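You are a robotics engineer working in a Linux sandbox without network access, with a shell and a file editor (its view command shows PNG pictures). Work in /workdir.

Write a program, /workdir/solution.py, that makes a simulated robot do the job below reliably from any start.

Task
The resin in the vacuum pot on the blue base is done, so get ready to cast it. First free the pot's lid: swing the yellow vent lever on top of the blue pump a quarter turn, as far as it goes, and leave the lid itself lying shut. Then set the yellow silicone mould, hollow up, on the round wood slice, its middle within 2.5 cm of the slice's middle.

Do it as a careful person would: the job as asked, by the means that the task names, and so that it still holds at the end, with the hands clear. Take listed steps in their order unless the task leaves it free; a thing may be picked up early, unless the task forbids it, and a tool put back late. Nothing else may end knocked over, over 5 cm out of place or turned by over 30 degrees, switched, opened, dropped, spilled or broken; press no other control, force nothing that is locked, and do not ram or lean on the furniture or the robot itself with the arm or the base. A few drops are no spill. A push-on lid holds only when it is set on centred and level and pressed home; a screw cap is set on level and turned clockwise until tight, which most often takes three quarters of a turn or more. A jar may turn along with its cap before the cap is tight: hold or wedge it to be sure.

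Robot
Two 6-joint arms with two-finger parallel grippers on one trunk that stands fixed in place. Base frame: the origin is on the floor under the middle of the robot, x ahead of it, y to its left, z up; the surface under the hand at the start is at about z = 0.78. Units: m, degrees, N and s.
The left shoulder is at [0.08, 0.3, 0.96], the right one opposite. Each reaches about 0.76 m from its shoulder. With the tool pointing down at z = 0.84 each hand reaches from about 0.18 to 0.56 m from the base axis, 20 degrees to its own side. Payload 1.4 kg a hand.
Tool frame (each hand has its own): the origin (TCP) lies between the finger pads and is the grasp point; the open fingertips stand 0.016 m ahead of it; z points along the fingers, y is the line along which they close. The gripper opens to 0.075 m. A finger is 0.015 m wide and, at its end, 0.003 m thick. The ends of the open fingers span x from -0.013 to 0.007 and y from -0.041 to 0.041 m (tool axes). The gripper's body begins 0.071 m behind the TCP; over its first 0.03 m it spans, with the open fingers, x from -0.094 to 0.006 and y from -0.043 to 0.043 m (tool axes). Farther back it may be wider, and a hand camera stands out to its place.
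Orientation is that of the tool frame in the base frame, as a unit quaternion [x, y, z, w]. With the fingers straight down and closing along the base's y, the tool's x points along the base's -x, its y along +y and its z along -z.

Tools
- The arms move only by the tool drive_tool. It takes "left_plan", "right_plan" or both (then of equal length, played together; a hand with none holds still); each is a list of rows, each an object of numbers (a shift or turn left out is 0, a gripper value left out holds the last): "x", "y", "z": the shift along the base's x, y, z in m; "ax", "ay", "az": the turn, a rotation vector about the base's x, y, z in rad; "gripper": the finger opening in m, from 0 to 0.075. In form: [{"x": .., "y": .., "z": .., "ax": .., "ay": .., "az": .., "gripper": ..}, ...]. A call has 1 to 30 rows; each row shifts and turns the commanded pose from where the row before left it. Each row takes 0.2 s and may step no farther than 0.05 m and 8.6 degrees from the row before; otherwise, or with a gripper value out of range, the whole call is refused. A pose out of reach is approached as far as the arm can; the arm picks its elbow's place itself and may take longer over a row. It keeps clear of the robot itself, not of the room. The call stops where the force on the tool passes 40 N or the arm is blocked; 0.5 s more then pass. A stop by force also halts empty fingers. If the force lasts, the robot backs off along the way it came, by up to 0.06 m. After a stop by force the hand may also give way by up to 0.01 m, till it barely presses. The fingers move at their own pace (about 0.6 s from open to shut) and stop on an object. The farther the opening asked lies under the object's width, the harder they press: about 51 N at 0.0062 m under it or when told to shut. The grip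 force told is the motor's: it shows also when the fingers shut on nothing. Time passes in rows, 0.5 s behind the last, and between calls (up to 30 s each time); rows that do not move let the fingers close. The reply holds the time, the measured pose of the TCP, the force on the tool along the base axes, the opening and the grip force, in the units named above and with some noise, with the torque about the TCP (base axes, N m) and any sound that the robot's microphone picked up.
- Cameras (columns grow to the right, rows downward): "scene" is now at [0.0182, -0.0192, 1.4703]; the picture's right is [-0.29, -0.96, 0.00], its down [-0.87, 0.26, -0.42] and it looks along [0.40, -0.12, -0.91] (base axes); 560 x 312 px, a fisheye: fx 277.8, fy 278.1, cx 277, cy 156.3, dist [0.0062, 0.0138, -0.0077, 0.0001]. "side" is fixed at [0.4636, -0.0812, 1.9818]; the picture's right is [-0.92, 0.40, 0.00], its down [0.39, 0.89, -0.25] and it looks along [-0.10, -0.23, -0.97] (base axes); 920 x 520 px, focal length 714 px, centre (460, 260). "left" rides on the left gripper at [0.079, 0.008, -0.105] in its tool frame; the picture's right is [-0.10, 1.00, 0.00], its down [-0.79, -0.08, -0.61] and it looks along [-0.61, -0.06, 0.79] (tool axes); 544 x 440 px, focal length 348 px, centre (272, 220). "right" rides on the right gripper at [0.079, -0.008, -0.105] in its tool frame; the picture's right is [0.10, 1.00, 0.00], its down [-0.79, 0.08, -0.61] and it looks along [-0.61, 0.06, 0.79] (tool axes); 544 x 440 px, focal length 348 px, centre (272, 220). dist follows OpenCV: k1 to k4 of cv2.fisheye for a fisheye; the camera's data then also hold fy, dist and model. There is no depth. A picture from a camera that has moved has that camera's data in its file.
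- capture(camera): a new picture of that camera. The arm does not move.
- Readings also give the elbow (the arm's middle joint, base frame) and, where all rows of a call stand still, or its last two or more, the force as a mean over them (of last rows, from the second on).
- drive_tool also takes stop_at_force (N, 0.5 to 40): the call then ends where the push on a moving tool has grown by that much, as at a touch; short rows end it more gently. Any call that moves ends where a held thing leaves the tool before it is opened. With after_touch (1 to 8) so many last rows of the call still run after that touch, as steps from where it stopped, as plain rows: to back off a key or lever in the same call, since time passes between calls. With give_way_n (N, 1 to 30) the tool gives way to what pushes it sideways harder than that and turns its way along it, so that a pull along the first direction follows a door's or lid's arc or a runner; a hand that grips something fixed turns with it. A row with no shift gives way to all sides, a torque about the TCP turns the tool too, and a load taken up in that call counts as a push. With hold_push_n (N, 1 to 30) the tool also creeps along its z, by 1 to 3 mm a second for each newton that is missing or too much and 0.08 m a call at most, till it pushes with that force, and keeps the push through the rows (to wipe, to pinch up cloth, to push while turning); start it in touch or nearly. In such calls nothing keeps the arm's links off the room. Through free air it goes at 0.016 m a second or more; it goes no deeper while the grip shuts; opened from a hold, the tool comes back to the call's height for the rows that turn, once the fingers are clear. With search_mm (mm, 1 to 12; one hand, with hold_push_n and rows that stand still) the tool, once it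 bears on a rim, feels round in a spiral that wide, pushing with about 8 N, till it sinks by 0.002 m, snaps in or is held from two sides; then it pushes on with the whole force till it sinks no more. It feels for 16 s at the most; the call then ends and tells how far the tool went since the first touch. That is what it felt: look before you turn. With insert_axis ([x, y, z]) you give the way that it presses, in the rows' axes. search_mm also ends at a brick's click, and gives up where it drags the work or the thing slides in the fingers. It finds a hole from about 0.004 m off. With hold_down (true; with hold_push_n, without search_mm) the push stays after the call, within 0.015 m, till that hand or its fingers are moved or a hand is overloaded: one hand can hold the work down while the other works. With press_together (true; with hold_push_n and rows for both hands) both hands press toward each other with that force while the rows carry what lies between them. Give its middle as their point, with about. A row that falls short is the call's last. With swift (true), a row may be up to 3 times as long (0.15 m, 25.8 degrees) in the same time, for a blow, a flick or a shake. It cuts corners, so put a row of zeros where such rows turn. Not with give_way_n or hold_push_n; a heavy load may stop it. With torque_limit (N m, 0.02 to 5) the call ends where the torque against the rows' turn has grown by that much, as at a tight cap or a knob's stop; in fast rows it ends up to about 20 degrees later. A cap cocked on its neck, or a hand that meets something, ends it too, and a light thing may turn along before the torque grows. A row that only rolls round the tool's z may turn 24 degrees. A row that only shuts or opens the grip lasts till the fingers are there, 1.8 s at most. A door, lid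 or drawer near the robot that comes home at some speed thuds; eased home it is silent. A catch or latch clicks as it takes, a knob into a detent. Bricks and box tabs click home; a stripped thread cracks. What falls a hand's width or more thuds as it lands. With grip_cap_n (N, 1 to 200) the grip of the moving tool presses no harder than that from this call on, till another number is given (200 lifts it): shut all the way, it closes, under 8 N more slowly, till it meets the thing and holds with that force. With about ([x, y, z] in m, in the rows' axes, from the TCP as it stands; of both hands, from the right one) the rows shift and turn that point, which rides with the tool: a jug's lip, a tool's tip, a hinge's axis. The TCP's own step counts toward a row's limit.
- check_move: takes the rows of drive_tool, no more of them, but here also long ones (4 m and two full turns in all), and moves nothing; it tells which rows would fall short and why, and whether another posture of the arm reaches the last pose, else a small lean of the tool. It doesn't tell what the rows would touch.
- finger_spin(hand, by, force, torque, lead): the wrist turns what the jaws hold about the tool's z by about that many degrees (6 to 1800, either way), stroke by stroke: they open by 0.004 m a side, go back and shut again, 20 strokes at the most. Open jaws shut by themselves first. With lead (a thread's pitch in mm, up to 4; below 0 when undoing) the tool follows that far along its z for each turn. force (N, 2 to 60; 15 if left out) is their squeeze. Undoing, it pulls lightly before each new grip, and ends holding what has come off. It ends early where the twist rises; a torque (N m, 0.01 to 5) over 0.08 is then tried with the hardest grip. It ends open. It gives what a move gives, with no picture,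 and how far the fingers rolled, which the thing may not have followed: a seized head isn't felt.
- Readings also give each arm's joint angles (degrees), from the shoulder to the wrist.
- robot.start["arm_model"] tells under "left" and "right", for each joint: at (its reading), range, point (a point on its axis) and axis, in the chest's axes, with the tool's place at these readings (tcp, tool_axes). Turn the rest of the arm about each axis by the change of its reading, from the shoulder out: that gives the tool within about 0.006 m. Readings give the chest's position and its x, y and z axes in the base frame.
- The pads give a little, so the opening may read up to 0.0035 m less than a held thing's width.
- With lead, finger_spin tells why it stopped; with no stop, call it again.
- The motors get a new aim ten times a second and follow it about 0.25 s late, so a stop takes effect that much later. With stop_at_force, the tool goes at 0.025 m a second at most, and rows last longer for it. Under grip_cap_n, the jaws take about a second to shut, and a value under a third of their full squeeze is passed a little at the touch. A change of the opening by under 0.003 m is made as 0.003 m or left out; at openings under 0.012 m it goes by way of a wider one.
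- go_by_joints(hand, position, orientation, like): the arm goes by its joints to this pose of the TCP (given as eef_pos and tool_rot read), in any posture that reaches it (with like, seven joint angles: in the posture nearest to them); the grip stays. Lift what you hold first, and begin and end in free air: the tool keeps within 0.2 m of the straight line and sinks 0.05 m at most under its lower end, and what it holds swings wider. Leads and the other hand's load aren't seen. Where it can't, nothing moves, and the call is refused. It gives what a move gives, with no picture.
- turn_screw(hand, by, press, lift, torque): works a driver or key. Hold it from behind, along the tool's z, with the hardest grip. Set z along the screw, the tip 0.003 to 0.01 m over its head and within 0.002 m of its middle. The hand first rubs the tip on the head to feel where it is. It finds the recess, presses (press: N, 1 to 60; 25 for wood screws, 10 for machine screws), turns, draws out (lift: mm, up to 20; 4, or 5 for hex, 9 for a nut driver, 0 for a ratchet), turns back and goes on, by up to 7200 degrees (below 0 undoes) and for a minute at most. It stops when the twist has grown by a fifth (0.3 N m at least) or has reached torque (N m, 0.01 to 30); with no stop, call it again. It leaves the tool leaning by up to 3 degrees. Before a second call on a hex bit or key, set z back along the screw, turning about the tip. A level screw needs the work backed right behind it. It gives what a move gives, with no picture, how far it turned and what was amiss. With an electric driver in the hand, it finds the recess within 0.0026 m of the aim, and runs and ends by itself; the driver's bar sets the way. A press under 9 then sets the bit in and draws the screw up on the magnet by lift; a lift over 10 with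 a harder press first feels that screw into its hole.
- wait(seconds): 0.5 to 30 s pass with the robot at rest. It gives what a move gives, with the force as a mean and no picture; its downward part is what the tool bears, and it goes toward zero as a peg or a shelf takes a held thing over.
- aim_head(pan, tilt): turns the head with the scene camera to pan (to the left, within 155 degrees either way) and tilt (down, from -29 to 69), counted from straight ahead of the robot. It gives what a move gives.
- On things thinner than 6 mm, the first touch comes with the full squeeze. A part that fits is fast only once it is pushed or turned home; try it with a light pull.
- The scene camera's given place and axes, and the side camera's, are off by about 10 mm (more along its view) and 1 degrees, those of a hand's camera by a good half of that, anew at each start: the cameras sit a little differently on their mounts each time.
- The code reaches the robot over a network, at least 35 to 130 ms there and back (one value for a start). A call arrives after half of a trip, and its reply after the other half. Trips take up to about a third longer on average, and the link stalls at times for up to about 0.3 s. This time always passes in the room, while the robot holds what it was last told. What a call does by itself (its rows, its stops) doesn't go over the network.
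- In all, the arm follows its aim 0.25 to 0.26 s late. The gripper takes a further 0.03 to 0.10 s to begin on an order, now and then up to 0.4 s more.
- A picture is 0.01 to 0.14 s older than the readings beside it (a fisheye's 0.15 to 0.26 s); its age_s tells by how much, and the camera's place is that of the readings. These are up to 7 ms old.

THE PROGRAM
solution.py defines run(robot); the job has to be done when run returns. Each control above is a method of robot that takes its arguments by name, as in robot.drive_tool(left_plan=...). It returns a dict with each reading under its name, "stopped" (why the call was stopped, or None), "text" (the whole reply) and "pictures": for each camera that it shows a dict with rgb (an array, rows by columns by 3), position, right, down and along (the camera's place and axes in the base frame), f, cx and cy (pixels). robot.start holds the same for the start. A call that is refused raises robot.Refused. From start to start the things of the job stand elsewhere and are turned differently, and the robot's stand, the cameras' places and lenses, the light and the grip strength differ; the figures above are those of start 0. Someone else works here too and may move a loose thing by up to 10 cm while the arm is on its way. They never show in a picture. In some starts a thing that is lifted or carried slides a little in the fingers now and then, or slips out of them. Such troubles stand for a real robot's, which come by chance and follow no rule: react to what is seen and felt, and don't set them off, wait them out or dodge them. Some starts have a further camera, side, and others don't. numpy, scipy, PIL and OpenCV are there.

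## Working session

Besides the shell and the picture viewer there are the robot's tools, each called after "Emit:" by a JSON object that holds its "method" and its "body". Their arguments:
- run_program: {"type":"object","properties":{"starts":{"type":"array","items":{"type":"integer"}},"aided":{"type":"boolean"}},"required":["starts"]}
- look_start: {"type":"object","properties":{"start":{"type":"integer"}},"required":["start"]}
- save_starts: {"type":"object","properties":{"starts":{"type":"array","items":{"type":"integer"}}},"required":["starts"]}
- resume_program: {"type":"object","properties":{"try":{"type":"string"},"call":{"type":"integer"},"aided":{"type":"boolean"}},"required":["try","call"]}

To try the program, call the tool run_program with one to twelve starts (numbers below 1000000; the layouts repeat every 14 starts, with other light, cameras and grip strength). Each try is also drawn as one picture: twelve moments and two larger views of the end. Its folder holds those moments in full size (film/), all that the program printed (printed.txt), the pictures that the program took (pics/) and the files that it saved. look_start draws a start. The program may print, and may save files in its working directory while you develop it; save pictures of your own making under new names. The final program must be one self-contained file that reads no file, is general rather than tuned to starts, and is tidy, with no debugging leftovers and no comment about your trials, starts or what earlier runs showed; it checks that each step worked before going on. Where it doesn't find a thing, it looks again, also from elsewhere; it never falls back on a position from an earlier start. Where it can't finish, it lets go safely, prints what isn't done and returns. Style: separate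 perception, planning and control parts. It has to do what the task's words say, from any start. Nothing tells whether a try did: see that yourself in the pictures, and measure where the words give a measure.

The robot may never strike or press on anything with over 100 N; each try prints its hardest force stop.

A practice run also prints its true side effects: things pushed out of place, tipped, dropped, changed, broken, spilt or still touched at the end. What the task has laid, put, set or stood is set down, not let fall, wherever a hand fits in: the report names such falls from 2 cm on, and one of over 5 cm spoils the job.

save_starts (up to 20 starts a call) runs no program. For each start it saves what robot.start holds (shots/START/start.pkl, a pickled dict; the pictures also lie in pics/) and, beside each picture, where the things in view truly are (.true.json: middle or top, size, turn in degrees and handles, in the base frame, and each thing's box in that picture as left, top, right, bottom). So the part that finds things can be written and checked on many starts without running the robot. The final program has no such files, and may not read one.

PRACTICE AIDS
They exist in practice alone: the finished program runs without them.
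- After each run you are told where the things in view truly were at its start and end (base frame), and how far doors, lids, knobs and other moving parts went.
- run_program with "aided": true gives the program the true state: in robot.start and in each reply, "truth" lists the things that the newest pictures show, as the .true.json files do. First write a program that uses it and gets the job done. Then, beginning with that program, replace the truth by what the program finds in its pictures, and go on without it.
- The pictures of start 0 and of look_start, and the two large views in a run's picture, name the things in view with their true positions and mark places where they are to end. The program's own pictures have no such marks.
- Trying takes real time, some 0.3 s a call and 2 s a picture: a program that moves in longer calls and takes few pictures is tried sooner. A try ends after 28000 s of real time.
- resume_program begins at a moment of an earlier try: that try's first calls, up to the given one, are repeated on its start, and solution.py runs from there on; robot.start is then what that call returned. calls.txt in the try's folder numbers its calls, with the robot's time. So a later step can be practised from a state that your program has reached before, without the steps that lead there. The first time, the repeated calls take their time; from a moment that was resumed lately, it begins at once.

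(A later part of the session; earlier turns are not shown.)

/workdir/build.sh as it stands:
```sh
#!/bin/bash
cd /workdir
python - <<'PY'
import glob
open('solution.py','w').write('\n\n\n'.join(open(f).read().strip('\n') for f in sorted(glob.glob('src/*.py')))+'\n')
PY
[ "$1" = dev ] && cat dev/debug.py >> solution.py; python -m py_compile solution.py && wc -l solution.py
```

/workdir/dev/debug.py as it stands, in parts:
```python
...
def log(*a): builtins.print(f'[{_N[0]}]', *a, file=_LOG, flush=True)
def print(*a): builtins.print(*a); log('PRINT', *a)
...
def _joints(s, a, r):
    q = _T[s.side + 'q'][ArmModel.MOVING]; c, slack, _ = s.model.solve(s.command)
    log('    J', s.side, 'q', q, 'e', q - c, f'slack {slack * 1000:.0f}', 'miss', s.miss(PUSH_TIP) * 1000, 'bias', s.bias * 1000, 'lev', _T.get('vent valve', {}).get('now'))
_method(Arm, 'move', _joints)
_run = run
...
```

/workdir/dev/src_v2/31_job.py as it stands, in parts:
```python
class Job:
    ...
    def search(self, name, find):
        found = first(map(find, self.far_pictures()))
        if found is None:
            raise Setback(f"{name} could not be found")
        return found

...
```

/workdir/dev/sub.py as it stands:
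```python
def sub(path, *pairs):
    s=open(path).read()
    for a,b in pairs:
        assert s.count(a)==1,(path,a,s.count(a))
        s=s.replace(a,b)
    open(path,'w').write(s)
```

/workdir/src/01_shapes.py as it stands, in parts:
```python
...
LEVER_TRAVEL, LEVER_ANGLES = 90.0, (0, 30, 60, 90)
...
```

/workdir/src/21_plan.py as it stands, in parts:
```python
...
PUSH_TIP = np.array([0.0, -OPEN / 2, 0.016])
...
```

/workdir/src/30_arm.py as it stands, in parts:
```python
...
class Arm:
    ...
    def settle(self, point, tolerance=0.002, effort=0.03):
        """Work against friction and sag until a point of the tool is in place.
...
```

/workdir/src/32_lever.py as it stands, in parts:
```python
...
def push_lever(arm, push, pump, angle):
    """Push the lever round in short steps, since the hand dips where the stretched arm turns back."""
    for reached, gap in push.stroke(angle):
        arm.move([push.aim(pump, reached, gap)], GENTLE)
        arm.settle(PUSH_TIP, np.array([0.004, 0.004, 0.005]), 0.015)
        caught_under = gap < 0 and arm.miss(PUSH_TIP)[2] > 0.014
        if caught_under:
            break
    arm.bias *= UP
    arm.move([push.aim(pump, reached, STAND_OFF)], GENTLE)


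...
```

```bash
cd /workdir && python - <<'EOF'
import sys
sys.path.insert(0,'dev')
from sub import sub
sub('src/32_lever.py',
('''    """Push the lever round in short steps, since the hand dips where the stretched arm turns back."""
''','''    """Push the lever round in short steps, since the hand dips where the stretched arm turns back.

    The last steps end beyond the stop, so the arm insists on them only with a lever that was left half open.
    """
'''),
('''        arm.settle(PUSH_TIP, np.array([0.004, 0.004, 0.005]), 0.015)
''','''        if reached < LEVER_TRAVEL or angle > LEVER_TRAVEL / 2:
            arm.settle(PUSH_TIP, np.array([0.004, 0.004, 0.005]), 0.015)
'''))
sub('dev/debug.py',("'lev', _T.get('vent valve', {}).get('now'))\n_method(Arm, 'move', _joints)","'lev', _T.get('vent valve', {}).get('now'), 'F', _T.get(s.side))\n_method(Arm, 'move', _joints)"))
EOF
./build.sh dev; cat src/33_mould.py
```

```text
1461 solution.py
def see_mould(arm, near):
    """A picture from the hand's camera, and the mould's pose in it."""
    for _ in range(2):
        picture = arm.look()
        mould = find_mould(picture, near, NEARBY)
        if mould is not None:
            return picture, mould
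    raise Setback("the hand's camera does not show the mould")


def over_mould(arm, stance, mould, slack):
    """Whether the fingers stand over the mould's middle, to within `slack` across it."""
    along, across, _ = np.abs(mould.inverse()(arm.pose(GRASP_TIP)))
    return along < 0.01 and across < slack and abs(wrap(stance.aim(mould).yaw - arm.aim.yaw)) < 10


def look_past_mould(arm, held, top):
    """The tool point under the held mould's middle, and the middle of the slice's face if it shows."""
    if not arm.holds:
        raise Setback("the mould has slipped from the fingers")
    picture, mould = see_mould(arm, arm.pose(held))
    held = arm.pose.inverse()(mould.p)
    if np.linalg.norm(held - GRASP_TIP) > 0.04:
        raise Setback("the mould has slid too far in the fingers")
    disc = find_slice(picture, top - SLICE_HEIGHT * UP, NEARBY, mould)
    return held, disc and upright(disc, mould.p).p + SLICE_HEIGHT * UP


def inspect(arm, top):
    """The mould's and the slice's poses as the hand's camera shows them from above, or None."""
    picture, mould = see_mould(arm, top)
    if not shows_hollow(picture, mould):
        raise Setback("the mould does not lie hollow up")
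    disc = find_slice(picture, top - SLICE_HEIGHT * UP, NEARBY, mould)
    return disc and (upright(mould, mould.p), upright(disc, mould.p))


class Placing:
    """Step two: set the mould on the slice."""
    CENTRED = 0.016

    def __init__(self, body, pump):
        self.body, self.pump = body, pump
        self.last_seen = None
        self.failed_picks = 0

    def carry_out(self):
        """Move the mould once, going by the last close view of the two things or else by a new distant one."""
        (mould, disc), self.last_seen = self.last_seen or self.body.search("the mould and the slice", find_both), None
        if offset(mould, disc) < self.CENTRED:
            return
        models, obstacles = self.body.models, {side: self.obstacles(side) for side in self.body.arms}
        stance = plan_pick(models, mould, disc, obstacles)
        hemmed_in = stance is None or self.failed_picks >= 2
        drag = hemmed_in and not lies_on(mould, disc) and plan_drag(models, mould, disc, obstacles)
        if drag:
            self.failed_picks = 0
            self.drag(*drag, mould, disc)
            raise Setback("the mould first had to be drawn to where a hand can take it")
        if stance is None:
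            raise Setback("no hand reaches both the mould and the slice")
        self.transfer(stance, mould, disc)
        if self.last_seen is None or offset(*self.last_seen) > self.CENTRED:
            raise Setback("the mould is not seen to lie centred on the slice")

    def obstacles(self, side):
        """What this hand has to keep clear of: the trunk, the pump with its pot, and the other hand."""
        other = next(arm for arm in self.body.arms.values() if arm.side != side)
        return ([(self.body.chest, box) for box in TRUNK_BOXES]
                + [(self.pump, box) for box in (BODY_BOX, POT_BOX, PLINTH_BOX)]
                + [(other.pose, (HAND.min(axis=0) - [0.03, 0.03, 0.15], HAND.max(axis=0) + 0.03))])

    def transfer(self, stance, mould, disc):
        """Take the mould, set it on the slice and look at the two."""
        arm = self.body.arms[stance.side]
        try:
            arm.travel(stance.aim(mould, HOVER))
            try:
                self.failed_picks += 1
                self.pick(arm, stance, mould, disc)
                self.failed_picks = 0
                top = self.put(arm, disc, 0.0 if lies_on(mould, disc) else SLICE_HEIGHT)
            finally:
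                arm.let_go()
            self.last_seen = inspect(arm, top)
        finally:
            arm.rest()

    def drag(self, stance, shift, mould, disc):
        """Draw the mould over the table by a shift, with the shut fingers in its hollow."""
        arm = self.body.arms[stance.side]
        try:
            arm.travel(stance.aim(mould, HOVER))
            mould = self.hover(arm, stance, mould, disc)
            arm.grip(0.0)
            arm.move([stance.aim(mould, IN_HOLLOW)], GENTLE)
            arm.settle(GRASP_TIP, 0.003, 0.006)
            arm.move([arm.aim.shifted(shift + 0.012 * heading(azimuth(shift)))], GENTLE)
            arm.move([arm.aim.shifted(-0.008 * heading(azimuth(shift)))], GENTLE)
        finally:
            arm.let_go()
            arm.rest()

    def hover(self, arm, stance, mould, disc):
        """Bring the open fingers to just above the mould, correcting by the hand's camera; returns its pose."""
        obstacles = self.obstacles(arm.side)
        least = np.clip(comfort(arm.model, stance.aim(mould), obstacles) - 0.6, LEAST_COMFORT - 0.1, 0)
        for looks in range(6):
            picture, seen = see_mould(arm, mould.p)
            mould = level_mould(seen, arm.pose(GRASP_TIP))
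            if looks == 0 and not shows_hollow(picture, seen):
                raise Setback("the mould does not lie hollow up")
            if comfort(arm.model, stance.aim(mould), obstacles) < least:
                self.last_seen = mould, disc
                raise Setback("the mould lies where the hand must stand differently")
            if looks > 0 and over_mould(arm, stance, mould, 0.004):
                return mould
            arm.move([stance.aim(mould, ABOVE)], SLOW)
            arm.settle(GRASP_TIP)
        raise Setback("the fingers do not get over the mould")

    def pick(self, arm, stance, mould, disc):
        """Come down round the mould until the fingertips touch what it lies on, and take it."""
        for _ in range(3):
            mould = self.hover(arm, stance, mould, disc)
            for most_above in (0.005, 0.009):
                arm.move([stance.aim(mould)], GENTLE)
                arm.settle(GRASP_TIP, np.array([0.006, 0.006, 0.002]), 0.008)
                mould = level_mould(see_mould(arm, mould.p)[1], arm.pose(GRASP_TIP))
                if not over_mould(arm, stance, mould, 0.006):
                    break
                if (arm.pose(GRASP_TIP) - mould.p)[2] < most_above:
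                    arm.grip(0.0)
                    if not arm.holds:
                        raise Setback("the fingers did not take the mould")
                    return
            arm.lift()
        raise Setback("the fingers do not get round the mould")

    def put(self, arm, disc, rise):
        """Set the held mould on the slice, whose face lies higher by `rise`, or else back where it was taken."""
        taken = arm.aim
        lifted = taken.shifted((rise + CARRY) * UP)
        try:
            arm.move([lifted], GENTLE)
            arm.settle(GRASP_TIP, 0.004)
            if arm.miss(GRASP_TIP)[2] > CARRY / 2:
                raise Setback("the hand does not lift the mould high enough")
            held, top = self.carry(arm, np.r_[disc.p[:2], taken.pose(GRASP_TIP)[2] + rise])
        except Setback:
            arm.wait(1.5)
            if arm.holds:
                arm.move(line(arm.model, arm.aim, lifted) + [taken], SLOW)
            raise
        arm.move([Aim.putting(held, top, arm.aim.yaw, arm.aim.pitch)], GENTLE)
        arm.settle(held, 0.003, 0.006)
        return top

    def carry(self, arm, top):
        """Carry the mould low to over the slice, which the hand's camera finds there.

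        Returns the tool point under the mould's middle and the middle of the slice's face.
        """
        held, sighted = GRASP_TIP, False
        for _ in range(6):
            goal, merit = plan_put(arm.model, held, top + CARRY * UP, arm.aim, self.obstacles(arm.side))
            if merit < LEAST_COMFORT:
                raise Setback("the slice lies where this hand cannot reach it")
            arm.move(line(arm.model, arm.aim, goal), SLOW)
            arm.settle(held, 0.003)
            held, seen = look_past_mould(arm, held, top)
            if seen is not None:
                top = seen
            elif not sighted:
                top = self.look_from_aside(arm, held, top)
            sighted = True
            if np.linalg.norm((top - arm.pose(held))[:2]) < 0.006:
                return held, top
        raise Setback("the mould could not be lined up with the slice")

    def look_from_aside(self, arm, held, top):
        """Take the mould out of the camera's way to find the slice."""
        for aim in side_steps(arm.model, arm.aim, self.obstacles(arm.side)):
            arm.move([aim], SLOW)
            arm.settle(held, 0.003)
            seen = look_past_mould(arm, held, top)[1]
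            if seen is not None:
                return seen
        raise Setback("the slice is not where it was")
```

Emit:
{"method": "run_program", "body": {"starts": [1012,100,101,68,57,111], "aided": true}}

```text
start 1012: the program ran to its end; ended at 116 s after 96 calls; force stops 0; side effects: none; picture: runs/029_start1012/film.png
truly, at the start (base frame, m): vent valve middle [0.75, 0.005, 0.959], turned to 0.0 degrees (shut 0.0, open 90.0); yellow silicone mould middle [0.333, 0.123, 0.788], turned 78.0 degrees; large wood slice face top [0.527, 0.14, 0.794], turned -140.0 degrees; big rusty nail middle [0.506, -0.432, 0.786], turned -97.0 degrees; rusty nail middle [0.553, -0.38, 0.785], turned -73.0 degrees; rusty nail middle [0.508, -0.465, 0.785], turned 34.0 degrees; big rusty nail middle [0.484, -0.479, 0.786], turned 124.0 degrees; rough wood slice middle [0.527, 0.14, 0.787], turned -90.0 degrees; kitchen scale tare button middle [0.608, -0.218, 0.799], slid to -0.0 (shut 0.0, open 0.002); rusty nail middle [0.532, -0.484, 0.785], turned -117.0 degrees; compass needle middle [0.544, -0.485, 0.792], turned to 0.0 degrees (shut 0.0, open 360.0); compass middle [0.546, -0.484, 0.79], turned -73.0 degrees; rusty nail middle [0.618, -0.383, 0.785], turned -45.0 degrees; dry piece of bark middle [0.631, -0.438, 0.786], turned -90.0 degrees; kitchen scale middle [0.692, -0.16, 0.789], turned -88.0 degrees; resin-wet nail middle [0.52, -0.629, 0.792], turned -90.0 degrees
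truly, at the end (base frame, m): vent valve middle [0.733, 0.022, 0.959], turned to 90.0 degrees (shut 0.0, open 90.0); yellow silicone mould middle [0.525, 0.139, 0.802], turned 79.0 degrees; large wood slice face top [0.527, 0.14, 0.794], turned -140.0 degrees; big rusty nail middle [0.506, -0.432, 0.786], turned -97.0 degrees; rusty nail middle [0.553, -0.38, 0.785], turned -73.0 degrees; big rusty nail middle [0.484, -0.479, 0.786], turned 124.0 degrees; rusty nail middle [0.508, -0.465, 0.785], turned 34.0 degrees; rough wood slice middle [0.527, 0.14, 0.787], turned -90.0 degrees; rusty nail middle [0.532, -0.484, 0.785], turned -117.0 degrees; compass needle middle [0.544, -0.485, 0.792], turned to 0.0 degrees (shut 0.0, open 360.0); kitchen scale tare button middle [0.608, -0.218, 0.799], slid to -0.0 (shut 0.0, open 0.002); compass middle [0.546, -0.484, 0.79], turned -73.0 degrees; rusty nail middle [0.618, -0.383, 0.785], turned -45.0 degrees; dry piece of bark middle [0.631, -0.438, 0.786], turned -90.0 degrees; resin-wet nail middle [0.52, -0.629, 0.792], turned -90.0 degrees; resin-wet nail middle [0.515, -0.631, 0.792], turned 91.0 degrees
truly, parts that move: vent valve turns from 0 (shut) to 90 (open) degrees: 0 at the start, 0 to 90 on the way, 90 at the end; kitchen scale tare button slides from 0 (shut) to 2 (open) mm: -0 at the start, -0 to -0 on the way, -0 at the end; compass needle turns from 0 (shut) to 360 (open) degrees: 0 at the start, 0 to 0 on the way, 0 at the end; vacuum pump switch turns from -14 (shut) to 14 (open) degrees: -14 at the start, -14 to -14 on the way, -14 at the end; degasser lid turns from 0 (shut) to 100 (open) degrees: -0 at the start, -0 to -0 on the way, -0 at the end; work lamp arm turns from 0 (shut) to -75 (open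) degrees: 0 at the start, 0 to 0 on the way, 0 at the end; work lamp switch turns from -14 (shut) to 14 (open) degrees: 14 at the start, 14 to 14 on the way, 14 at the end; vacuum gauge needle turns from 0 (shut) to 275 (open) degrees: -0 at the start, -0 to -0 on the way, -0 at the end
Done: the pot is vented and the mould lies on the slice.

start 100: the program ran to its end; ended at 124 s after 95 calls; force stops 0; side effects: none; picture: runs/029_start100/film.png
truly, at the start (base frame, m): vent valve middle [0.534, -0.598, 0.959], turned to 0.0 degrees (shut 0.0, open 90.0); yellow silicone mould middle [0.299, -0.016, 0.788], turned 121.0 degrees; large wood slice face top [0.363, -0.168, 0.794], turned -155.0 degrees; rusty nail middle [0.166, -0.778, 0.785], turned -90.0 degrees; kitchen scale tare button middle [0.238, -0.457, 0.799], slid to -0.0 (shut 0.0, open 0.002); dry piece of bark middle [0.137, -0.827, 0.786], turned -135.0 degrees; compass middle [0.044, -0.799, 0.79], turned -118.0 degrees; big rusty nail middle [0.003, -0.752, 0.786], turned 79.0 degrees; kitchen scale middle [0.338, -0.475, 0.789], turned -133.0 degrees; wooden stirring stick middle [0.309, -0.914, 0.784], turned -49.0 degrees; wooden stirring stick middle [0.296, -0.928, 0.784], turned -44.0 degrees; vacuum pump switch middle [0.5, -0.54, 0.838], turned to -14.0 degrees (shut -14.0, open 14.0); wooden stirring stick middle [0.282, -0.941, 0.784], turned -39.0 degrees; foam brush middle [0.025, -0.95, 0.79], turned -166.0 degrees; resin-wet nail middle [-0.082, -0.882, 0.792], turned 46.0 degrees; resin-coated bark middle [-0.068, -0.896, 0.787], turned -135.0 degrees
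truly, at the end (base frame, m): vent valve middle [0.534, -0.573, 0.959], turned to 90.0 degrees (shut 0.0, open 90.0); yellow silicone mould middle [0.36, -0.172, 0.802], turned 30.0 degrees; large wood slice face top [0.357, -0.171, 0.794], turned -157.0 degrees; kitchen scale tare button middle [0.238, -0.457, 0.799], slid to -0.0 (shut 0.0, open 0.002); rusty nail middle [0.122, -0.73, 0.785], turned -118.0 degrees; big rusty nail middle [0.052, -0.733, 0.786], turned -142.0 degrees; kitchen scale middle [0.338, -0.475, 0.789], turned -133.0 degrees; rusty nail middle [0.166, -0.778, 0.785], turned -90.0 degrees; rusty nail middle [0.031, -0.759, 0.785], turned -11.0 degrees; big rusty nail middle [0.003, -0.752, 0.786], turned 79.0 degrees; rusty nail middle [0.034, -0.789, 0.785], turned -162.0 degrees; compass needle middle [0.042, -0.798, 0.792], turned to 0.0 degrees (shut 0.0, open 360.0); compass middle [0.044, -0.799, 0.79], turned -118.0 degrees; dry piece of bark middle [0.137, -0.827, 0.786], turned -135.0 degrees; vacuum pump switch middle [0.5, -0.54, 0.838], turned to -14.0 degrees (shut -14.0, open 14.0); work lamp arm middle [0.262, -0.917, 1.198], turned to 0.0 degrees (shut 0.0, open -75.0)
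truly, parts that move: vent valve turns from 0 (shut) to 90 (open) degrees: 0 at the start, 0 to 90 on the way, 90 at the end; kitchen scale tare button slides from 0 (shut) to 2 (open) mm: -0 at the start, -0 to -0 on the way, -0 at the end; vacuum pump switch turns from -14 (shut) to 14 (open) degrees: -14 at the start, -14 to -14 on the way, -14 at the end; degasser lid turns from 0 (shut) to 100 (open) degrees: -0 at the start, -0 to -0 on the way, -0 at the end; work lamp arm turns from 0 (shut) to -75 (open) degrees: 0 at the start, 0 to 0 on the way, 0 at the end; work lamp switch turns from -14 (shut) to 14 (open) degrees: 14 at the start, 14 to 14 on the way, 14 at the end; vacuum gauge needle turns from 0 (shut) to 275 (open) degrees: -0 at the start, -0 to -0 on the way, -0 at the end; compass needle turns from 0 (shut) to 360 (open) degrees: 0 at the start, 0 to 0 on the way, 0 at the end
Done: the pot is vented and the mould lies on the slice.

start 101: the program ran to its end; ended at 109 s after 82 calls; force stops 0; side effects: none; picture: runs/029_start101/film.png
truly, at the start (base frame, m): vent valve middle [0.75, 0.005, 0.959], turned to 0.0 degrees (shut 0.0, open 90.0); yellow silicone mould middle [0.23, 0.075, 0.788], turned 70.0 degrees; large wood slice face top [0.247, 0.209, 0.794], turned -96.0 degrees; kitchen scale tare button middle [0.441, -0.152, 0.799], slid to -0.0 (shut 0.0, open 0.002); big rusty nail middle [0.506, -0.432, 0.786], turned -97.0 degrees; rusty nail middle [0.553, -0.38, 0.785], turned -73.0 degrees; rough wood slice middle [0.247, 0.209, 0.787], turned -46.0 degrees; rusty nail middle [0.508, -0.465, 0.785], turned 34.0 degrees; big rusty nail middle [0.484, -0.479, 0.786], turned 124.0 degrees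; rusty nail middle [0.532, -0.484, 0.785], turned -117.0 degrees; rusty nail middle [0.618, -0.383, 0.785], turned -45.0 degrees; compass middle [0.546, -0.484, 0.79], turned -73.0 degrees; kitchen scale middle [0.525, -0.094, 0.789], turned -88.0 degrees; dry piece of bark middle [0.631, -0.438, 0.786], turned -90.0 degrees; resin-coated bark middle [0.536, -0.632, 0.787], turned -90.0 degrees; foam brush middle [0.639, -0.604, 0.79], turned -121.0 degrees
truly, at the end (base frame, m): vent valve middle [0.733, 0.022, 0.959], turned to 90.0 degrees (shut 0.0, open 90.0); yellow silicone mould middle [0.248, 0.209, 0.802], turned 140.0 degrees; large wood slice face top [0.247, 0.209, 0.794], turned -96.0 degrees; rough wood slice middle [0.247, 0.209, 0.787], turned -46.0 degrees; kitchen scale tare button middle [0.441, -0.152, 0.799], slid to -0.0 (shut 0.0, open 0.002); big rusty nail middle [0.506, -0.432, 0.786], turned -97.0 degrees; rusty nail middle [0.553, -0.38, 0.785], turned -73.0 degrees; big rusty nail middle [0.484, -0.479, 0.786], turned 124.0 degrees; rusty nail middle [0.508, -0.465, 0.785], turned 34.0 degrees; rusty nail middle [0.532, -0.484, 0.785], turned -117.0 degrees; compass needle middle [0.544, -0.485, 0.792], turned to 0.0 degrees (shut 0.0, open 360.0); compass middle [0.546, -0.484, 0.79], turned -73.0 degrees; kitchen scale middle [0.525, -0.094, 0.789], turned -88.0 degrees; rusty nail middle [0.618, -0.383, 0.785], turned -45.0 degrees; dry piece of bark middle [0.631, -0.438, 0.786], turned -90.0 degrees; resin-coated bark middle [0.536, -0.632, 0.787], turned -90.0 degrees
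truly, parts that move: vent valve turns from 0 (shut) to 90 (open) degrees: 0 at the start, 0 to 90 on the way, 90 at the end; kitchen scale tare button slides from 0 (shut) to 2 (open) mm: -0 at the start, -0 to -0 on the way, -0 at the end; vacuum pump switch turns from -14 (shut) to 14 (open) degrees: -14 at the start, -14 to -14 on the way, -14 at the end; degasser lid turns from 0 (shut) to 100 (open) degrees: -0 at the start, -0 to -0 on the way, -0 at the end; work lamp arm turns from 0 (shut) to -75 (open) degrees: 0 at the start, 0 to 0 on the way, 0 at the end; vacuum gauge needle turns from 0 (shut) to 275 (open) degrees: -0 at the start, -0 to -0 on the way, -0 at the end; work lamp switch turns from -14 (shut) to 14 (open) degrees: 14 at the start, 14 to 14 on the way, 14 at the end; compass needle turns from 0 (shut) to 360 (open) degrees: 0 at the start, 0 to 0 on the way, 0 at the end
Done: the pot is vented and the mould lies on the slice.

start 68: the program ran to its end; ended at 115 s after 95 calls; force stops 0; side effects: none; picture: runs/029_start68/film.png
truly, at the start (base frame, m): vent valve middle [0.75, 0.055, 0.959], turned to 0.0 degrees (shut 0.0, open 90.0); yellow silicone mould middle [0.302, 0.163, 0.788], turned 162.0 degrees; large wood slice face top [0.415, 0.19, 0.794], turned -140.0 degrees; rough wood slice middle [0.415, 0.19, 0.787], turned -90.0 degrees; big rusty nail middle [0.506, -0.382, 0.786], turned -97.0 degrees; big rusty nail middle [0.484, -0.429, 0.786], turned 124.0 degrees; rusty nail middle [0.553, -0.33, 0.785], turned -73.0 degrees; kitchen scale tare button middle [0.496, -0.168, 0.799], slid to -0.0 (shut 0.0, open 0.002); rusty nail middle [0.508, -0.415, 0.785], turned 34.0 degrees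; rusty nail middle [0.532, -0.434, 0.785], turned -117.0 degrees; rusty nail middle [0.618, -0.333, 0.785], turned -45.0 degrees; dry piece of bark middle [0.631, -0.388, 0.786], turned -90.0 degrees; kitchen scale middle [0.58, -0.11, 0.789], turned -88.0 degrees; resin-coated bark middle [0.536, -0.582, 0.787], turned -90.0 degrees; foam brush middle [0.639, -0.554, 0.79], turned -121.0 degrees; vacuum pump switch middle [0.685, 0.072, 0.838], turned to -14.0 degrees (shut -14.0, open 14.0)
truly, at the end (base frame, m): vent valve middle [0.733, 0.072, 0.959], turned to 90.0 degrees (shut 0.0, open 90.0); yellow silicone mould middle [0.415, 0.188, 0.802], turned 143.0 degrees; large wood slice face top [0.415, 0.19, 0.794], turned -140.0 degrees; big rusty nail middle [0.506, -0.382, 0.786], turned -97.0 degrees; big rusty nail middle [0.484, -0.429, 0.786], turned 124.0 degrees; rusty nail middle [0.553, -0.33, 0.785], turned -73.0 degrees; kitchen scale tare button middle [0.496, -0.168, 0.799], slid to -0.0 (shut 0.0, open 0.002); rusty nail middle [0.508, -0.415, 0.785], turned 34.0 degrees; rusty nail middle [0.532, -0.434, 0.785], turned -117.0 degrees; rusty nail middle [0.618, -0.333, 0.785], turned -45.0 degrees; rough wood slice middle [0.415, 0.19, 0.787], turned -90.0 degrees; dry piece of bark middle [0.631, -0.388, 0.786], turned -90.0 degrees; kitchen scale middle [0.58, -0.11, 0.789], turned -88.0 degrees; resin-coated bark middle [0.536, -0.582, 0.787], turned -90.0 degrees; foam brush middle [0.639, -0.554, 0.79], turned -121.0 degrees; wooden stirring stick middle [0.546, -0.667, 0.784], turned -102.0 degrees
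truly, parts that move: vent valve turns from 0 (shut) to 90 (open) degrees: 0 at the start, 0 to 90 on the way, 90 at the end; kitchen scale tare button slides from 0 (shut) to 2 (open) mm: -0 at the start, -0 to -0 on the way, -0 at the end; vacuum pump switch turns from -14 (shut) to 14 (open) degrees: -14 at the start, -14 to -14 on the way, -14 at the end; degasser lid turns from 0 (shut) to 100 (open) degrees: -0 at the start, -0 to -0 on the way, -0 at the end; vacuum gauge needle turns from 0 (shut) to 275 (open) degrees: -0 at the start, -0 to -0 on the way, -0 at the end
Done: the pot is vented and the mould lies on the slice.

start 57: the program ran to its end; ended at 119 s after 96 calls; force stops 0; side effects: none; picture: runs/029_start57/film.png
truly, at the start (base frame, m): vent valve middle [0.545, 0.7, 0.959], turned to 0.0 degrees (shut 0.0, open 90.0); yellow silicone mould middle [0.381, 0.172, 0.788], turned -136.0 degrees; large wood slice face top [0.294, 0.327, 0.794], turned 138.0 degrees; plastic cup middle [0.368, 0.75, 0.871], turned 0.0 degrees; degasser lid middle [0.368, 0.754, 0.954], turned to -0.0 degrees (shut 0.0, open 100.0); sponge middle [-0.06, 0.63, 0.816]; rough wood slice middle [0.294, 0.327, 0.787], turned -172.0 degrees
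truly, at the end (base frame, m): vent valve middle [0.528, 0.683, 0.959], turned to 90.0 degrees (shut 0.0, open 90.0); yellow silicone mould middle [0.285, 0.331, 0.802], turned -135.0 degrees; large wood slice face top [0.294, 0.327, 0.794], turned 139.0 degrees; degasser lid middle [0.368, 0.754, 0.954], turned to -0.0 degrees (shut 0.0, open 100.0); sponge middle [-0.06, 0.63, 0.816]; plastic cup middle [0.368, 0.75, 0.871], turned 0.0 degrees; rough wood slice middle [0.294, 0.327, 0.787], turned -171.0 degrees
truly, parts that move: vent valve turns from 0 (shut) to 90 (open) degrees: 0 at the start, 0 to 90 on the way, 90 at the end; degasser lid turns from 0 (shut) to 100 (open) degrees: -0 at the start, -0 to -0 on the way, -0 at the end; work lamp switch turns from -14 (shut) to 14 (open) degrees: 14 at the start, 14 to 14 on the way, 14 at the end
Done: the pot is vented and the mould lies on the slice.

start 111: the program ran to its end; ended at 105 s after 86 calls; force stops 0; side effects: none; picture: runs/029_start111/film.png
truly, at the start (base frame, m): vent valve middle [0.605, -0.527, 0.959], turned to 0.0 degrees (shut 0.0, open 90.0); yellow silicone mould middle [0.475, -0.044, 0.788], turned 99.0 degrees; large wood slice face top [0.356, -0.121, 0.794], turned 108.0 degrees; rusty nail middle [0.193, -0.659, 0.785], turned -118.0 degrees; big rusty nail middle [0.123, -0.663, 0.786], turned -142.0 degrees; rusty nail middle [0.237, -0.707, 0.785], turned -90.0 degrees; compass middle [0.115, -0.729, 0.79], turned -118.0 degrees; kitchen scale tare button middle [0.252, -0.49, 0.799], slid to -0.0 (shut 0.0, open 0.002); dry piece of bark middle [0.207, -0.756, 0.786], turned -135.0 degrees; kitchen scale middle [0.353, -0.508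, 0.789], turned -133.0 degrees; foam brush middle [0.096, -0.879, 0.79], turned -166.0 degrees; resin-coated bark middle [0.003, -0.825, 0.787], turned -135.0 degrees; wooden stirring stick middle [0.38, -0.844, 0.784], turned -49.0 degrees; wooden stirring stick middle [-0.05, -0.893, 0.784], turned -147.0 degrees; vacuum pump switch middle [0.571, -0.469, 0.838], turned to -14.0 degrees (shut -14.0, open 14.0); work lamp arm middle [0.333, -0.847, 1.198], turned to 0.0 degrees (shut 0.0, open -75.0)
truly, at the end (base frame, m): vent valve middle [0.605, -0.503, 0.959], turned to 90.0 degrees (shut 0.0, open 90.0); yellow silicone mould middle [0.355, -0.118, 0.802], turned 101.0 degrees; large wood slice face top [0.355, -0.114, 0.794], turned 109.0 degrees; kitchen scale tare button middle [0.252, -0.49, 0.799], slid to -0.0 (shut 0.0, open 0.002); rusty nail middle [0.193, -0.659, 0.785], turned -118.0 degrees; big rusty nail middle [0.123, -0.663, 0.786], turned -142.0 degrees; rusty nail middle [0.102, -0.688, 0.785], turned -11.0 degrees; big rusty nail middle [0.074, -0.681, 0.786], turned 79.0 degrees; rusty nail middle [0.237, -0.707, 0.785], turned -90.0 degrees; compass needle middle [0.113, -0.728, 0.792], turned to 0.0 degrees (shut 0.0, open 360.0); rusty nail middle [0.105, -0.719, 0.785], turned -162.0 degrees; compass middle [0.115, -0.729, 0.79], turned -118.0 degrees; kitchen scale middle [0.353, -0.508, 0.789], turned -133.0 degrees; dry piece of bark middle [0.207, -0.756, 0.786], turned -135.0 degrees; resin-wet nail middle [-0.006, -0.812, 0.792], turned -135.0 degrees; resin-wet nail middle [-0.011, -0.811, 0.792], turned 46.0 degrees
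truly, parts that move: vent valve turns from 0 (shut) to 90 (open) degrees: 0 at the start, 0 to 90 on the way, 90 at the end; kitchen scale tare button slides from 0 (shut) to 2 (open) mm: -0 at the start, -0 to -0 on the way, -0 at the end; vacuum pump switch turns from -14 (shut) to 14 (open) degrees: -14 at the start, -14 to -14 on the way, -14 at the end; work lamp arm turns from 0 (shut) to -75 (open) degrees: 0 at the start, 0 to 0 on the way, 0 at the end; degasser lid turns from 0 (shut) to 100 (open) degrees: -0 at the start, -0 to -0 on the way, -0 at the end; vacuum gauge needle turns from 0 (shut) to 275 (open) degrees: -0 at the start, -0 to -0 on the way, -0 at the end; compass needle turns from 0 (shut) to 360 (open) degrees: 0 at the start, 0 to 0 on the way, 0 at the end
Done: the pot is vented and the mould lies on the slice.
```

```bash
cd /workdir && ./build.sh && python dev/rs.py runs/029_* && python - <<'EOF'
import re,glob,numpy as np
num=lambda s:np.array([float(x) for x in re.findall(r'-?\d+\.?\d*',s)])
for run in sorted(glob.glob('runs/029_*')):
    L=open(run+'/log.txt').read().split('\n')
    i=[k for k,l in enumerate(L) if 'tip in pump' in l][0]
    j=[k for k,l in enumerate(L) if ' look ' in l and k>i][0]
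    out=[]
    for l in L[i:j]:
        m=re.search(r' J .*miss \[(.*?)\] bias \[(.*?)\] lev (\S+) F \[(.*?)\]',l)
        if m: out.append(f'{float(m[3]):.0f}:F{np.linalg.norm(num(m[4])):.0f}/m{np.linalg.norm(num(m[1])[:2]):.0f}')
    print(run[5:],*out[-16:])
EOF
```

```text
1394 solution.py
029_start100 F9 dz2..2 dxy4 P p0 p0 p0 p0 p88 m s PICK 27 100 comfort 0.58 m m m m G0.0546 m s m s m s G0.075 m s <[95] END t=124.4 lever 90.0 mould [0.36, -0.172, 0.802] 30.0 tilt 0>
029_start101 F13 dz-3..-2 dxy4 P p0 p0 p0 p0 p89 m s PICK 335 105 comfort 0.48 m m m G0.0545 m s m s G0.0751 m s <[82] END t=108.7 lever 90.0 mould [0.248, 0.209, 0.802] 140.0 tilt 0>
029_start1012 F15 dz-2..-1 dxy5 P p0 p0 p0 p0 p89 m s PICK 347 70 comfort 0.81 m m m G0.0545 m s m s G0.0749 m s <[96] END t=116.1 lever 90.0 mould [0.525, 0.139, 0.802] 79.0 tilt 0>
029_start111 F9 dz0..1 dxy4 P p0 p2 p0 p0 p89 m s PICK 7 75 comfort 0.79 m m m G0.0548 m s m s G0.0751 m s <[86] END t=105.4 lever 90.0 mould [0.355, -0.118, 0.802] 101.0 tilt 0>
029_start57 F12 dz-10..3 dxy17 P p2 p1 p1 p0 p89 m s PICK 312 85 comfort 1.00 m m m G0.0542 m s m s G0.075 m s <[96] END t=118.8 lever 90.0 mould [0.285, 0.331, 0.802] -135.0 tilt 0>
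029_start68 F13 dz-1..2 dxy7 P p0 p0 p0 p- p89 m s PICK 70 85 comfort 1.00 m m m m G0.0544 m s m s G0.0745 m s <[95] END t=114.6 lever 90.0 mould [0.415, 0.188, 0.802] 143.0 tilt 0>
029_start100 51:F7/m3 60:F6/m2 64:F7/m4 71:F7/m3 79:F6/m3 88:F6/m2 90:F6/m4 90:F8/m7 90:F6/m7 90:F7/m6 90:F8/m6 90:F6/m9 90:F8/m15 90:F3/m1 90:F6/m2 90:F9/m4
029_start101 31:F10/m1 43:F11/m4 51:F9/m4 58:F9/m3 59:F13/m1 65:F8/m1 71:F12/m1 77:F6/m1 84:F2/m1 88:F6/m1 90:F4/m3 90:F7/m6 90:F11/m11 90:F6/m3 90:F7/m2 90:F13/m3
029_start1012 46:F14/m1 48:F3/m1 49:F10/m3 51:F8/m5 51:F7/m5 52:F10/m7 64:F10/m2 70:F6/m2 79:F3/m2 85:F7/m2 90:F3/m2 90:F4/m5 90:F13/m11 90:F8/m1 90:F7/m3 90:F2/m3
029_start111 31:F6/m4 34:F11/m5 40:F7/m3 46:F2/m3 51:F6/m3 58:F7/m3 63:F6/m4 70:F6/m4 77:F4/m3 82:F6/m3 88:F2/m4 90:F4/m6 90:F4/m11 90:F3/m0 90:F4/m3 90:F13/m2
029_start57 82:F10/m5 82:F12/m2 82:F3/m1 82:F6/m1 82:F3/m2 82:F2/m2 82:F7/m0 82:F5/m1 83:F9/m1 88:F8/m0 90:F9/m3 90:F12/m6 90:F14/m7 90:F6/m3 90:F10/m2 90:F5/m1
029_start68 37:F13/m6 43:F9/m6 49:F8/m6 65:F8/m1 72:F7/m2 80:F10/m4 90:F8/m6 90:F10/m5 90:F3/m4 90:F10/m3 90:F10/m4 90:F9/m6 90:F10/m8 90:F5/m0 90:F11/m3 90:F15/m3
```

```bash
cd /workdir && cat src/00_base.py src/01_shapes.py src/10_vision.py src/11_fingers.py
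```

```text
"""Vent the vacuum pot, then set the silicone mould on the wood slice.

The file has four parts: shapes and geometry, perception (model fits in the head
and hand cameras), planning (reach and clearance), and control (the job itself).
Lengths are in metres and angles in degrees unless noted.
"""
import contextlib
import copy
import itertools
from dataclasses import dataclass, replace

import cv2
import numpy as np
from scipy.spatial.transform import Rotation

# ---------------------------------------------------------------------------
# Shapes and geometry
# ---------------------------------------------------------------------------

UP = np.array([0.0, 0.0, 1.0])
TABLE_Z = 0.78


def first(results):
    """The first result that is not None, if any."""
    return next((result for result in results if result is not None), None)


def unit(v):
    v = np.asarray(v, float)
    return v / np.linalg.norm(v, axis=-1, keepdims=True)


def wrap(angle, period=360.0):
    return (angle + period / 2) % period - period / 2


def heading(angle):
    """The level unit vector at this azimuth."""
    return np.array([np.cos(np.radians(angle)), np.sin(np.radians(angle)), 0.0])


def azimuth(v):
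    return np.degrees(np.arctan2(v[1], v[0]))


def about_z(angle):
    return np.column_stack([heading(angle), heading(angle + 90), UP])


def turn(rotation_vector):
    """The matrix of a rotation vector given in degrees."""
    return cv2.Rodrigues(np.radians(np.asarray(rotation_vector, float)))[0]


def turn_between(start, end):
    """The rotation vector, in degrees, that takes one orientation to the other."""
    return Rotation.from_matrix(end @ start.T).as_rotvec(degrees=True)


def tool_axes(yaw, pitch):
    """The tool points along azimuth yaw, pitch below level; its jaws close level."""
    z = heading(yaw) * np.cos(np.radians(pitch)) - UP * np.sin(np.radians(pitch))
    y = heading(yaw + 90)
    return np.column_stack([np.cross(y, z), y, z])


@dataclass(frozen=True)
class Pose:
    """A frame: its origin and its axes (as columns) in a parent frame."""
    p: np.ndarray
    R: np.ndarray

    def __call__(self, points):
        return np.asarray(points, float) @ self.R.T + self.p

    def __matmul__(self, other):
        return Pose(self(other.p), self.R @ other.R)

    def inverse(self):
        return Pose(-self.R.T @ self.p, self.R.T)

    def shifted(self, shift):
        return Pose(self.p + shift, self.R)

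    @property
    def yaw(self):
        return azimuth(self.R[:, 0])


def level_pose(x, y, z, yaw):
    return Pose(np.array([x, y, z], float), about_z(yaw))


def offset(one, other):
    """The level distance between two frames."""
    return np.linalg.norm((one.p - other.p)[:2])


def rounded_box(low, high, radius, slabs=2):
    """Points whose convex hull is a box with rounded edges."""
    low, high = np.array(low) + radius, np.array(high) - radius
    corners = list(itertools.product(np.linspace(low[0], high[0], slabs), *zip(low[1:], high[1:])))
    ball = unit([d for d in itertools.product((-1, -0.45, 0, 0.45, 1), repeat=3) if max(map(abs, d)) == 1])
    return (np.array(corners)[:, None] + radius * ball).reshape(-1, 3)


def cylinder(x, y, radius, bottom, top, sides=48):
    """Points whose convex hull is an upright cylinder."""
    ring = np.array([radius * heading(a) + [x, y, 0] for a in np.arange(sides) * 360 / sides])
    return np.vstack([ring + UP * bottom, ring + UP * top])

# The pump's frame: origin on the table under the lever's pivot, x toward the pump's
# back, y toward the pot.  The shut lever points along -y and opens clockwise to -x.
BODY_BOX = ((-0.0598, -0.0549, 0.03), (0.159, 0.0549, 0.15))
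PLINTH_BOX = ((-0.07, -0.06, 0.0), (0.17, 0.27, 0.03))
POT_BOX = ((-0.045, 0.065, 0.03), (0.17, 0.255, 0.22))
LEVER_REACH, LEVER_TAIL, LEVER_HALF_WIDTH, LEVER_Z = 0.0418, 0.0078, 0.0058, 0.179
LEVER_TRAVEL, LEVER_ANGLES = 90.0, (0, 30, 60, 90)
BODY = rounded_box(*BODY_BOX, 0.008, slabs=5)
PLINTH = rounded_box(*PLINTH_BOX, 0.004)
POT = cylinder(0.05, 0.16, 0.085, 0.03, 0.175)
GAUGE = cylinder(0.0, 0.112, 0.028, -0.0688, -0.0598)[:, [2, 0, 1]]
LEVER = rounded_box((-LEVER_TAIL, -LEVER_HALF_WIDTH, LEVER_Z - 0.0077),
                    (LEVER_REACH, LEVER_HALF_WIDTH, LEVER_Z + 0.0077), 0.0025)

# The mould's and the slice's frames lie in the middle of their undersides; the mould's x runs along it.
MOULD_HALF, MOULD_HEIGHT = np.array([0.042, 0.030]), 0.016
SLICE_RADIUS, FACE_RADIUS, SLICE_HEIGHT = 0.0475, 0.0445, 0.014
ROUND = np.array([heading(a)[:2] for a in np.arange(0, 360, 6)])
SQUARISH = np.sign(ROUND) * np.abs(ROUND) ** 0.57
MOULD_PROFILE = ((0.001, 0.0), (0.0, 0.004), (0.0005, 0.009), (0.002, 0.013), (0.006, MOULD_HEIGHT))
MOULD = np.vstack([np.c_[SQUARISH * (MOULD_HALF - inset), np.full(len(ROUND), z)] for inset, z in MOULD_PROFILE])
RIM, HOLLOW = SQUARISH * (MOULD_HALF - 0.009), SQUARISH * [0.021, 0.011]
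FACE = cylinder(0, 0, FACE_RADIUS, SLICE_HEIGHT, SLICE_HEIGHT)

# The outline of the open +y finger as its hand's camera sees it, in the tool frame.
OPEN = 0.075
FINGER_OUTLINE = np.array([(0.006, 0.0512, -0.025), (0.006, 0.045, -0.0106), (0.006, 0.0399, 0.016),
                           (0.006, 0.0375, 0.016), (-0.0045, 0.0375, 0.0155), (-0.0334, 0.0375, -0.0256)])
# Outer points of the hand in the tool frame: fingertips, finger roots, palm, motor and camera.
HAND = np.array([point for xs, ys, zs in (((-0.005, 0.006), (-0.04, 0.04), (0.016,)),
                                          ((-0.06, 0.006), (-0.07, 0.07), (-0.06,)),
                                          ((-0.094, -0.044, 0.006), (-0.055, 0.055), (-0.07, -0.1)),
                                          ((-0.08, -0.01), (-0.035, 0.035), (-0.17,)),
                                          ((0.065, 0.1), (-0.022, 0.022), (-0.13, -0.095)))
                 for point in itertools.product(xs, ys, zs)])
# The plate that the arms stand on and their shoulders, in the chest's frame.
TRUNK_BOXES = (((-0.1, -0.435, -0.13), (0.165, 0.435, -0.07)),
               ((0.03, 0.25, -0.07), (0.13, 0.35, 0.04)), ((0.03, -0.35, -0.07), (0.13, -0.25, 0.04)))


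def lever_frame(angle):
    """The lever's frame in the pump's, opened by this angle."""
    return level_pose(0, 0, 0, -90 - angle)


def chest_frame(reading):
    return Pose(np.array(reading["chest position"]), np.array(reading["chest axes"]).T)


def lies_on(mould, disc):
    """Whether the mould's middle is over the slice's face."""
    return offset(mould, disc) < FACE_RADIUS - 0.004


# ---------------------------------------------------------------------------
# Perception
# ---------------------------------------------------------------------------

# Squares to search: all the table that the arms could reach, and the half-width round a known spot.
WORK_AREA = (np.array([0.3, 0.0, TABLE_Z]), 0.7)
NEARBY = 0.16


class Picture:
    """A picture with its camera: pose (x right, y down, z along) and lens.

    `doubt` is how many degrees the camera's pose may be off; `hidden` marks covered pixels.
    """

    def __init__(self, data):
        self.rgb = cv2.GaussianBlur(np.asarray(data["rgb"], np.float32), (0, 0), 0.7)
        axes = np.column_stack([data["right"], data["down"], data["along"]])
        self.pose = Pose(np.array(data["position"], float), Rotation.from_matrix(axes).as_matrix())
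        self.focal = np.array([data["f"], data.get("fy", data["f"])], float)
        self.centre = np.array([data["cx"], data["cy"]], float) - 0.5
        self.dist = np.array(data["dist"], float) if data.get("model") == "fisheye" else None
        self.size = np.array(self.rgb.shape[1::-1])
        red, green, blue = np.log(np.moveaxis(self.rgb, 2, 0) + 10)
        self.light = (red + green + blue) / 3
        self.blue = blue - red
        self.yellow = green - blue - 0.5 * np.abs(red - green)
        self.doubt, self.hidden = 1.0, np.zeros(red.shape, bool)

    def _bend(self, angle):
        return angle * np.polyval(np.r_[self.dist[::-1], 1], angle ** 2)

    def project(self, points):
        """The pixels of points given in the camera's frame."""
        side, depth = points[..., :2], points[..., 2:]
        if self.dist is None:
            return side / np.maximum(depth, 1e-4) * self.focal + self.centre
        off_axis = np.linalg.norm(side, axis=-1, keepdims=True) + 1e-9
        bent = self._bend(np.minimum(np.arctan2(off_axis, depth), 1.5))
        return side / off_axis * bent * self.focal + self.centre

    def ray(self, pixel):
        """The direction, in the camera's frame, in which a pixel looks."""
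        side = (np.asarray(pixel, float) - self.centre) / self.focal
        if self.dist is None:
            return unit(np.r_[side, 1])
        angles = np.linspace(0, 1.4, 141)
        bent = np.linalg.norm(side) + 1e-9
        angle = np.interp(bent, self._bend(angles), angles)
        return np.r_[side / bent * np.sin(angle), np.cos(angle)]

    def shows(self, pixels, margin=4):
        return np.all((pixels > margin) & (pixels < self.size - 1 - margin), axis=-1)

    def covers(self, pixels):
        """Which of these pixels are hidden."""
        columns, rows = np.clip(np.round(pixels).astype(int), 0, self.size - 1).T
        return self.hidden[rows, columns]

    def mask(self, *clouds):
        """The pixels covered by convex shapes given in the camera's frame."""
        mask = np.zeros(self.light.shape, np.uint8)
        for cloud in clouds:
            cloud = cloud[cloud[:, 2] > 0.015]
            if len(cloud) > 2:
                hull = cv2.convexHull(np.round(self.project(cloud) * 8).astype(np.int32))
                cv2.fillConvexPoly(mask, hull, 1, shift=3)
        return mask > 0

    def without(self, covered):
        """The same picture with more pixels hidden."""
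        other = copy.copy(self)
        other.hidden = self.hidden | covered
        return other


def sample(image, pixels):
    pixels = np.asarray(pixels, np.float32)
    return cv2.remap(image, pixels[..., 0], pixels[..., 1], cv2.INTER_LINEAR, borderMode=cv2.BORDER_REPLICATE)


def trace(picture, corners, spacing):
    """Evenly spaced points along a polyline, with its left-hand normals in the picture."""
    pixels = picture.project(corners)
    steps = np.diff(pixels, axis=0)
    lengths = np.linalg.norm(steps, axis=1) + 1e-9
    ends = np.cumsum(lengths)
    along = np.arange(spacing / 2, ends[-1], spacing)
    index = np.searchsorted(ends, along)
    share = 1 - (ends[index] - along) / lengths[index]
    near, far = corners[index], corners[index + 1]
    share = share * near[:, 2] / (share * near[:, 2] + (1 - share) * far[:, 2])
    normals = steps[index][:, ::-1] * [1, -1] / lengths[index, None]
    return near + share[:, None] * (far - near), normals


def silhouette(picture, placed, cloud, spacing):
    """Points on a convex shape's outline (in its own frame) and their outward normals."""
    points = placed(cloud)
    points = points[points[:, 2] > 0.015]
    if len(points) < 3:
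        return np.zeros((0, 3)), np.zeros((0, 2))
    hull = cv2.convexHull(picture.project(points).astype(np.float32), returnPoints=False).ravel()
    points, normals = trace(picture, points[np.r_[hull, hull[0]]], spacing)
    seen = picture.shows(picture.project(points))
    return placed.inverse()(points[seen]), normals[seen]


def behind_box(points, eye, box):
    """Which points a box hides from the eye."""
    rays = points - eye + 1e-9
    low, high = (np.array(box[0]) + 0.001 - eye) / rays, (np.array(box[1]) - 0.001 - eye) / rays
    enter, leave = np.minimum(low, high).max(axis=1), np.maximum(low, high).min(axis=1)
    return (enter < leave) & (enter < 0.97) & (leave > 0)


def find_edges(picture, contour, pixels, reach):
    """Search from each of a contour's pixels, along its normal, for the place where its cue drops.

    Returns the pixels found, set on the nearest colour edge, and which searches succeeded.
    """
    cue, least, normals = contour.cue, contour.least, contour.normals
    offsets = np.arange(-reach - 2, reach + 3)
    profile = sample(cue, pixels[:, None] + offsets[:, None] * normals[:, None])
    drop = profile[:, :-4] - profile[:, 4:]
    best = np.argmax(np.minimum(drop, 3 * least + 0.3 * drop) * np.exp(-0.5 * (offsets[2:-2] / reach) ** 2), axis=1)
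    rows = np.arange(len(pixels))
    found = pixels + offsets[2:-2][best, None] * normals
    near = np.arange(-3, 3.1, 0.5)
    colours = sample(picture.rgb, found[:, None] + near[:, None] * normals[:, None])
    change = np.linalg.norm(colours[:, 2:] - colours[:, :-2], axis=2) * np.exp(-0.5 * (near[1:-1] / 2.5) ** 2)
    weight = np.maximum(change - 0.6 * change.max(axis=1, keepdims=True), 0) + 1e-9
    found = found + (weight @ near[1:-1] / weight.sum(axis=1))[:, None] * normals
    return found, drop[rows, best] > least


@dataclass
class Contour:
    """One part's outline for a fit.

    `place` maps the fit's parameters to the part's pose in the camera; outward across
    the outline, the image `cue` drops by at least `least`.
    """
    name: str
    place: object
    points: np.ndarray
    normals: np.ndarray
    cue: np.ndarray
    least: float

    def pixels(self, picture, x):
        return picture.project(self.place(x)(self.points))

    def only(self, keep):
        return replace(self, points=self.points[keep], normals=self.normals[keep])


@dataclass
class Fit:
    """The fitted parameters, and for each part how many outline points matched, of how many."""
    x: np.ndarray
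    matched: dict
    tried: dict

    def share(self, name):
        return self.matched.get(name, 0) / max(self.tried.get(name, 0), 8)


def fit_contours(picture, contours, start, prior, spread, reaches, grain=1.5):
    """Move a model's parameters until its contours lie on the picture's edges.

    `contours(x)` lists the model's contours; `prior` and `spread` say what x is expected
    to be; an edge within `grain` pixels of its contour is a match.
    """
    x, spread = np.array(start, float), np.array(spread, float)
    matched, tried = {}, {}
    for reach in reaches:
        parts, matched, tried = [], {}, {}
        for contour in contours(x):
            contour = contour.only(~picture.covers(contour.pixels(picture, x)))
            if len(contour.points):
                edges, good = find_edges(picture, contour, contour.pixels(picture, x), reach)
                parts.append((contour.only(good), edges[good]))
                tried[contour.name] = len(good)
        if not parts:
            break

        def misses(x, parts=parts):
            return [np.sum((c.pixels(picture, x) - edges) * c.normals, axis=1) for c, edges in parts]

        error = np.concatenate(misses(x))
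        slope = np.column_stack([(np.concatenate(misses(x + 0.01 * step)) - error) / 0.01 for step in np.diag(spread)])
        step, scale = np.zeros(len(x)), max(grain / 2, reach / 4)
        for _ in range(6):
            weight = 0.25 / scale ** 2 / (1 + ((error + slope @ step) / scale) ** 2)
            step = -np.linalg.solve(slope.T * weight @ slope + np.eye(len(x)),
                                    slope.T * weight @ error + (x - prior) / spread)
        x = x + step * spread
        matched = {c.name: int(np.sum(np.abs(miss) < grain)) for (c, _), miss in zip(parts, misses(x))}
    return Fit(x, matched, tried)


def peaks(image, least, apart, count):
    """The (row, column) indices of an image's highest local maxima."""
    top = (image >= cv2.dilate(image, np.ones((2 * apart + 1,) * 2, np.uint8))) & (image > least)
    return sorted(map(tuple, np.argwhere(top)), key=lambda index: -image[index])[:count]
def locate_tool(picture, nominal):
    """The tool's true pose in its own camera, from the outlines of the open fingers."""
    def place(x):
        return Pose(nominal.p + x[:3], turn(x[3:]) @ nominal.R)

    def contours(x):
        found = []
        for name, corners in (("plus", FINGER_OUTLINE[::-1]), ("minus", FINGER_OUTLINE * [1, -1, 1])):
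            points, normals = trace(picture, place(x)(corners), 2.5)
            found.append(Contour(name, place, place(x).inverse()(points), normals, -picture.light, 0.06))
        return found

    shifts = np.array(list(itertools.product(np.arange(-18, 19), np.arange(-18, 19), np.arange(-20, 21, 4)))) / 1000
    score = -40 * np.linalg.norm(shifts, axis=1) ** 2
    for contour in contours(np.zeros(6)):
        pixels = picture.project(nominal(contour.points[::2]) + shifts[:, None])
        normals = 2 * contour.normals[::2]
        drop = sample(contour.cue, pixels - normals) - sample(contour.cue, pixels + normals)
        score += np.clip(drop, -0.05, 0.2).mean(axis=1)
    fit = fit_contours(picture, contours, np.r_[shifts[np.argmax(score)], 0, 0, 0], np.zeros(6),
                       [0.006, 0.006, 0.006, 0.6, 0.6, 0.6], (4, 3, 3))
    return place(fit.x), min(fit.share("plus"), fit.share("minus"))


def gripper_mask(picture, tool, gap=OPEN):
    """The pixels that the gripper covers in its own camera."""
    finger = np.vstack([FINGER_OUTLINE, (0.006, 0.07, -0.06), (-0.06, 0.0375, -0.06)]) - [0, (OPEN - gap) / 2, 0]
    palm = np.array(list(itertools.product((-0.094, 0.008), (-0.09, 0.09), (-0.08, -0.058))))
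    mask = picture.mask(tool(finger), tool(finger * [1, -1, 1]), tool(palm))
    return cv2.dilate(mask.astype(np.uint8), np.ones((9, 9), np.uint8)) > 0
```

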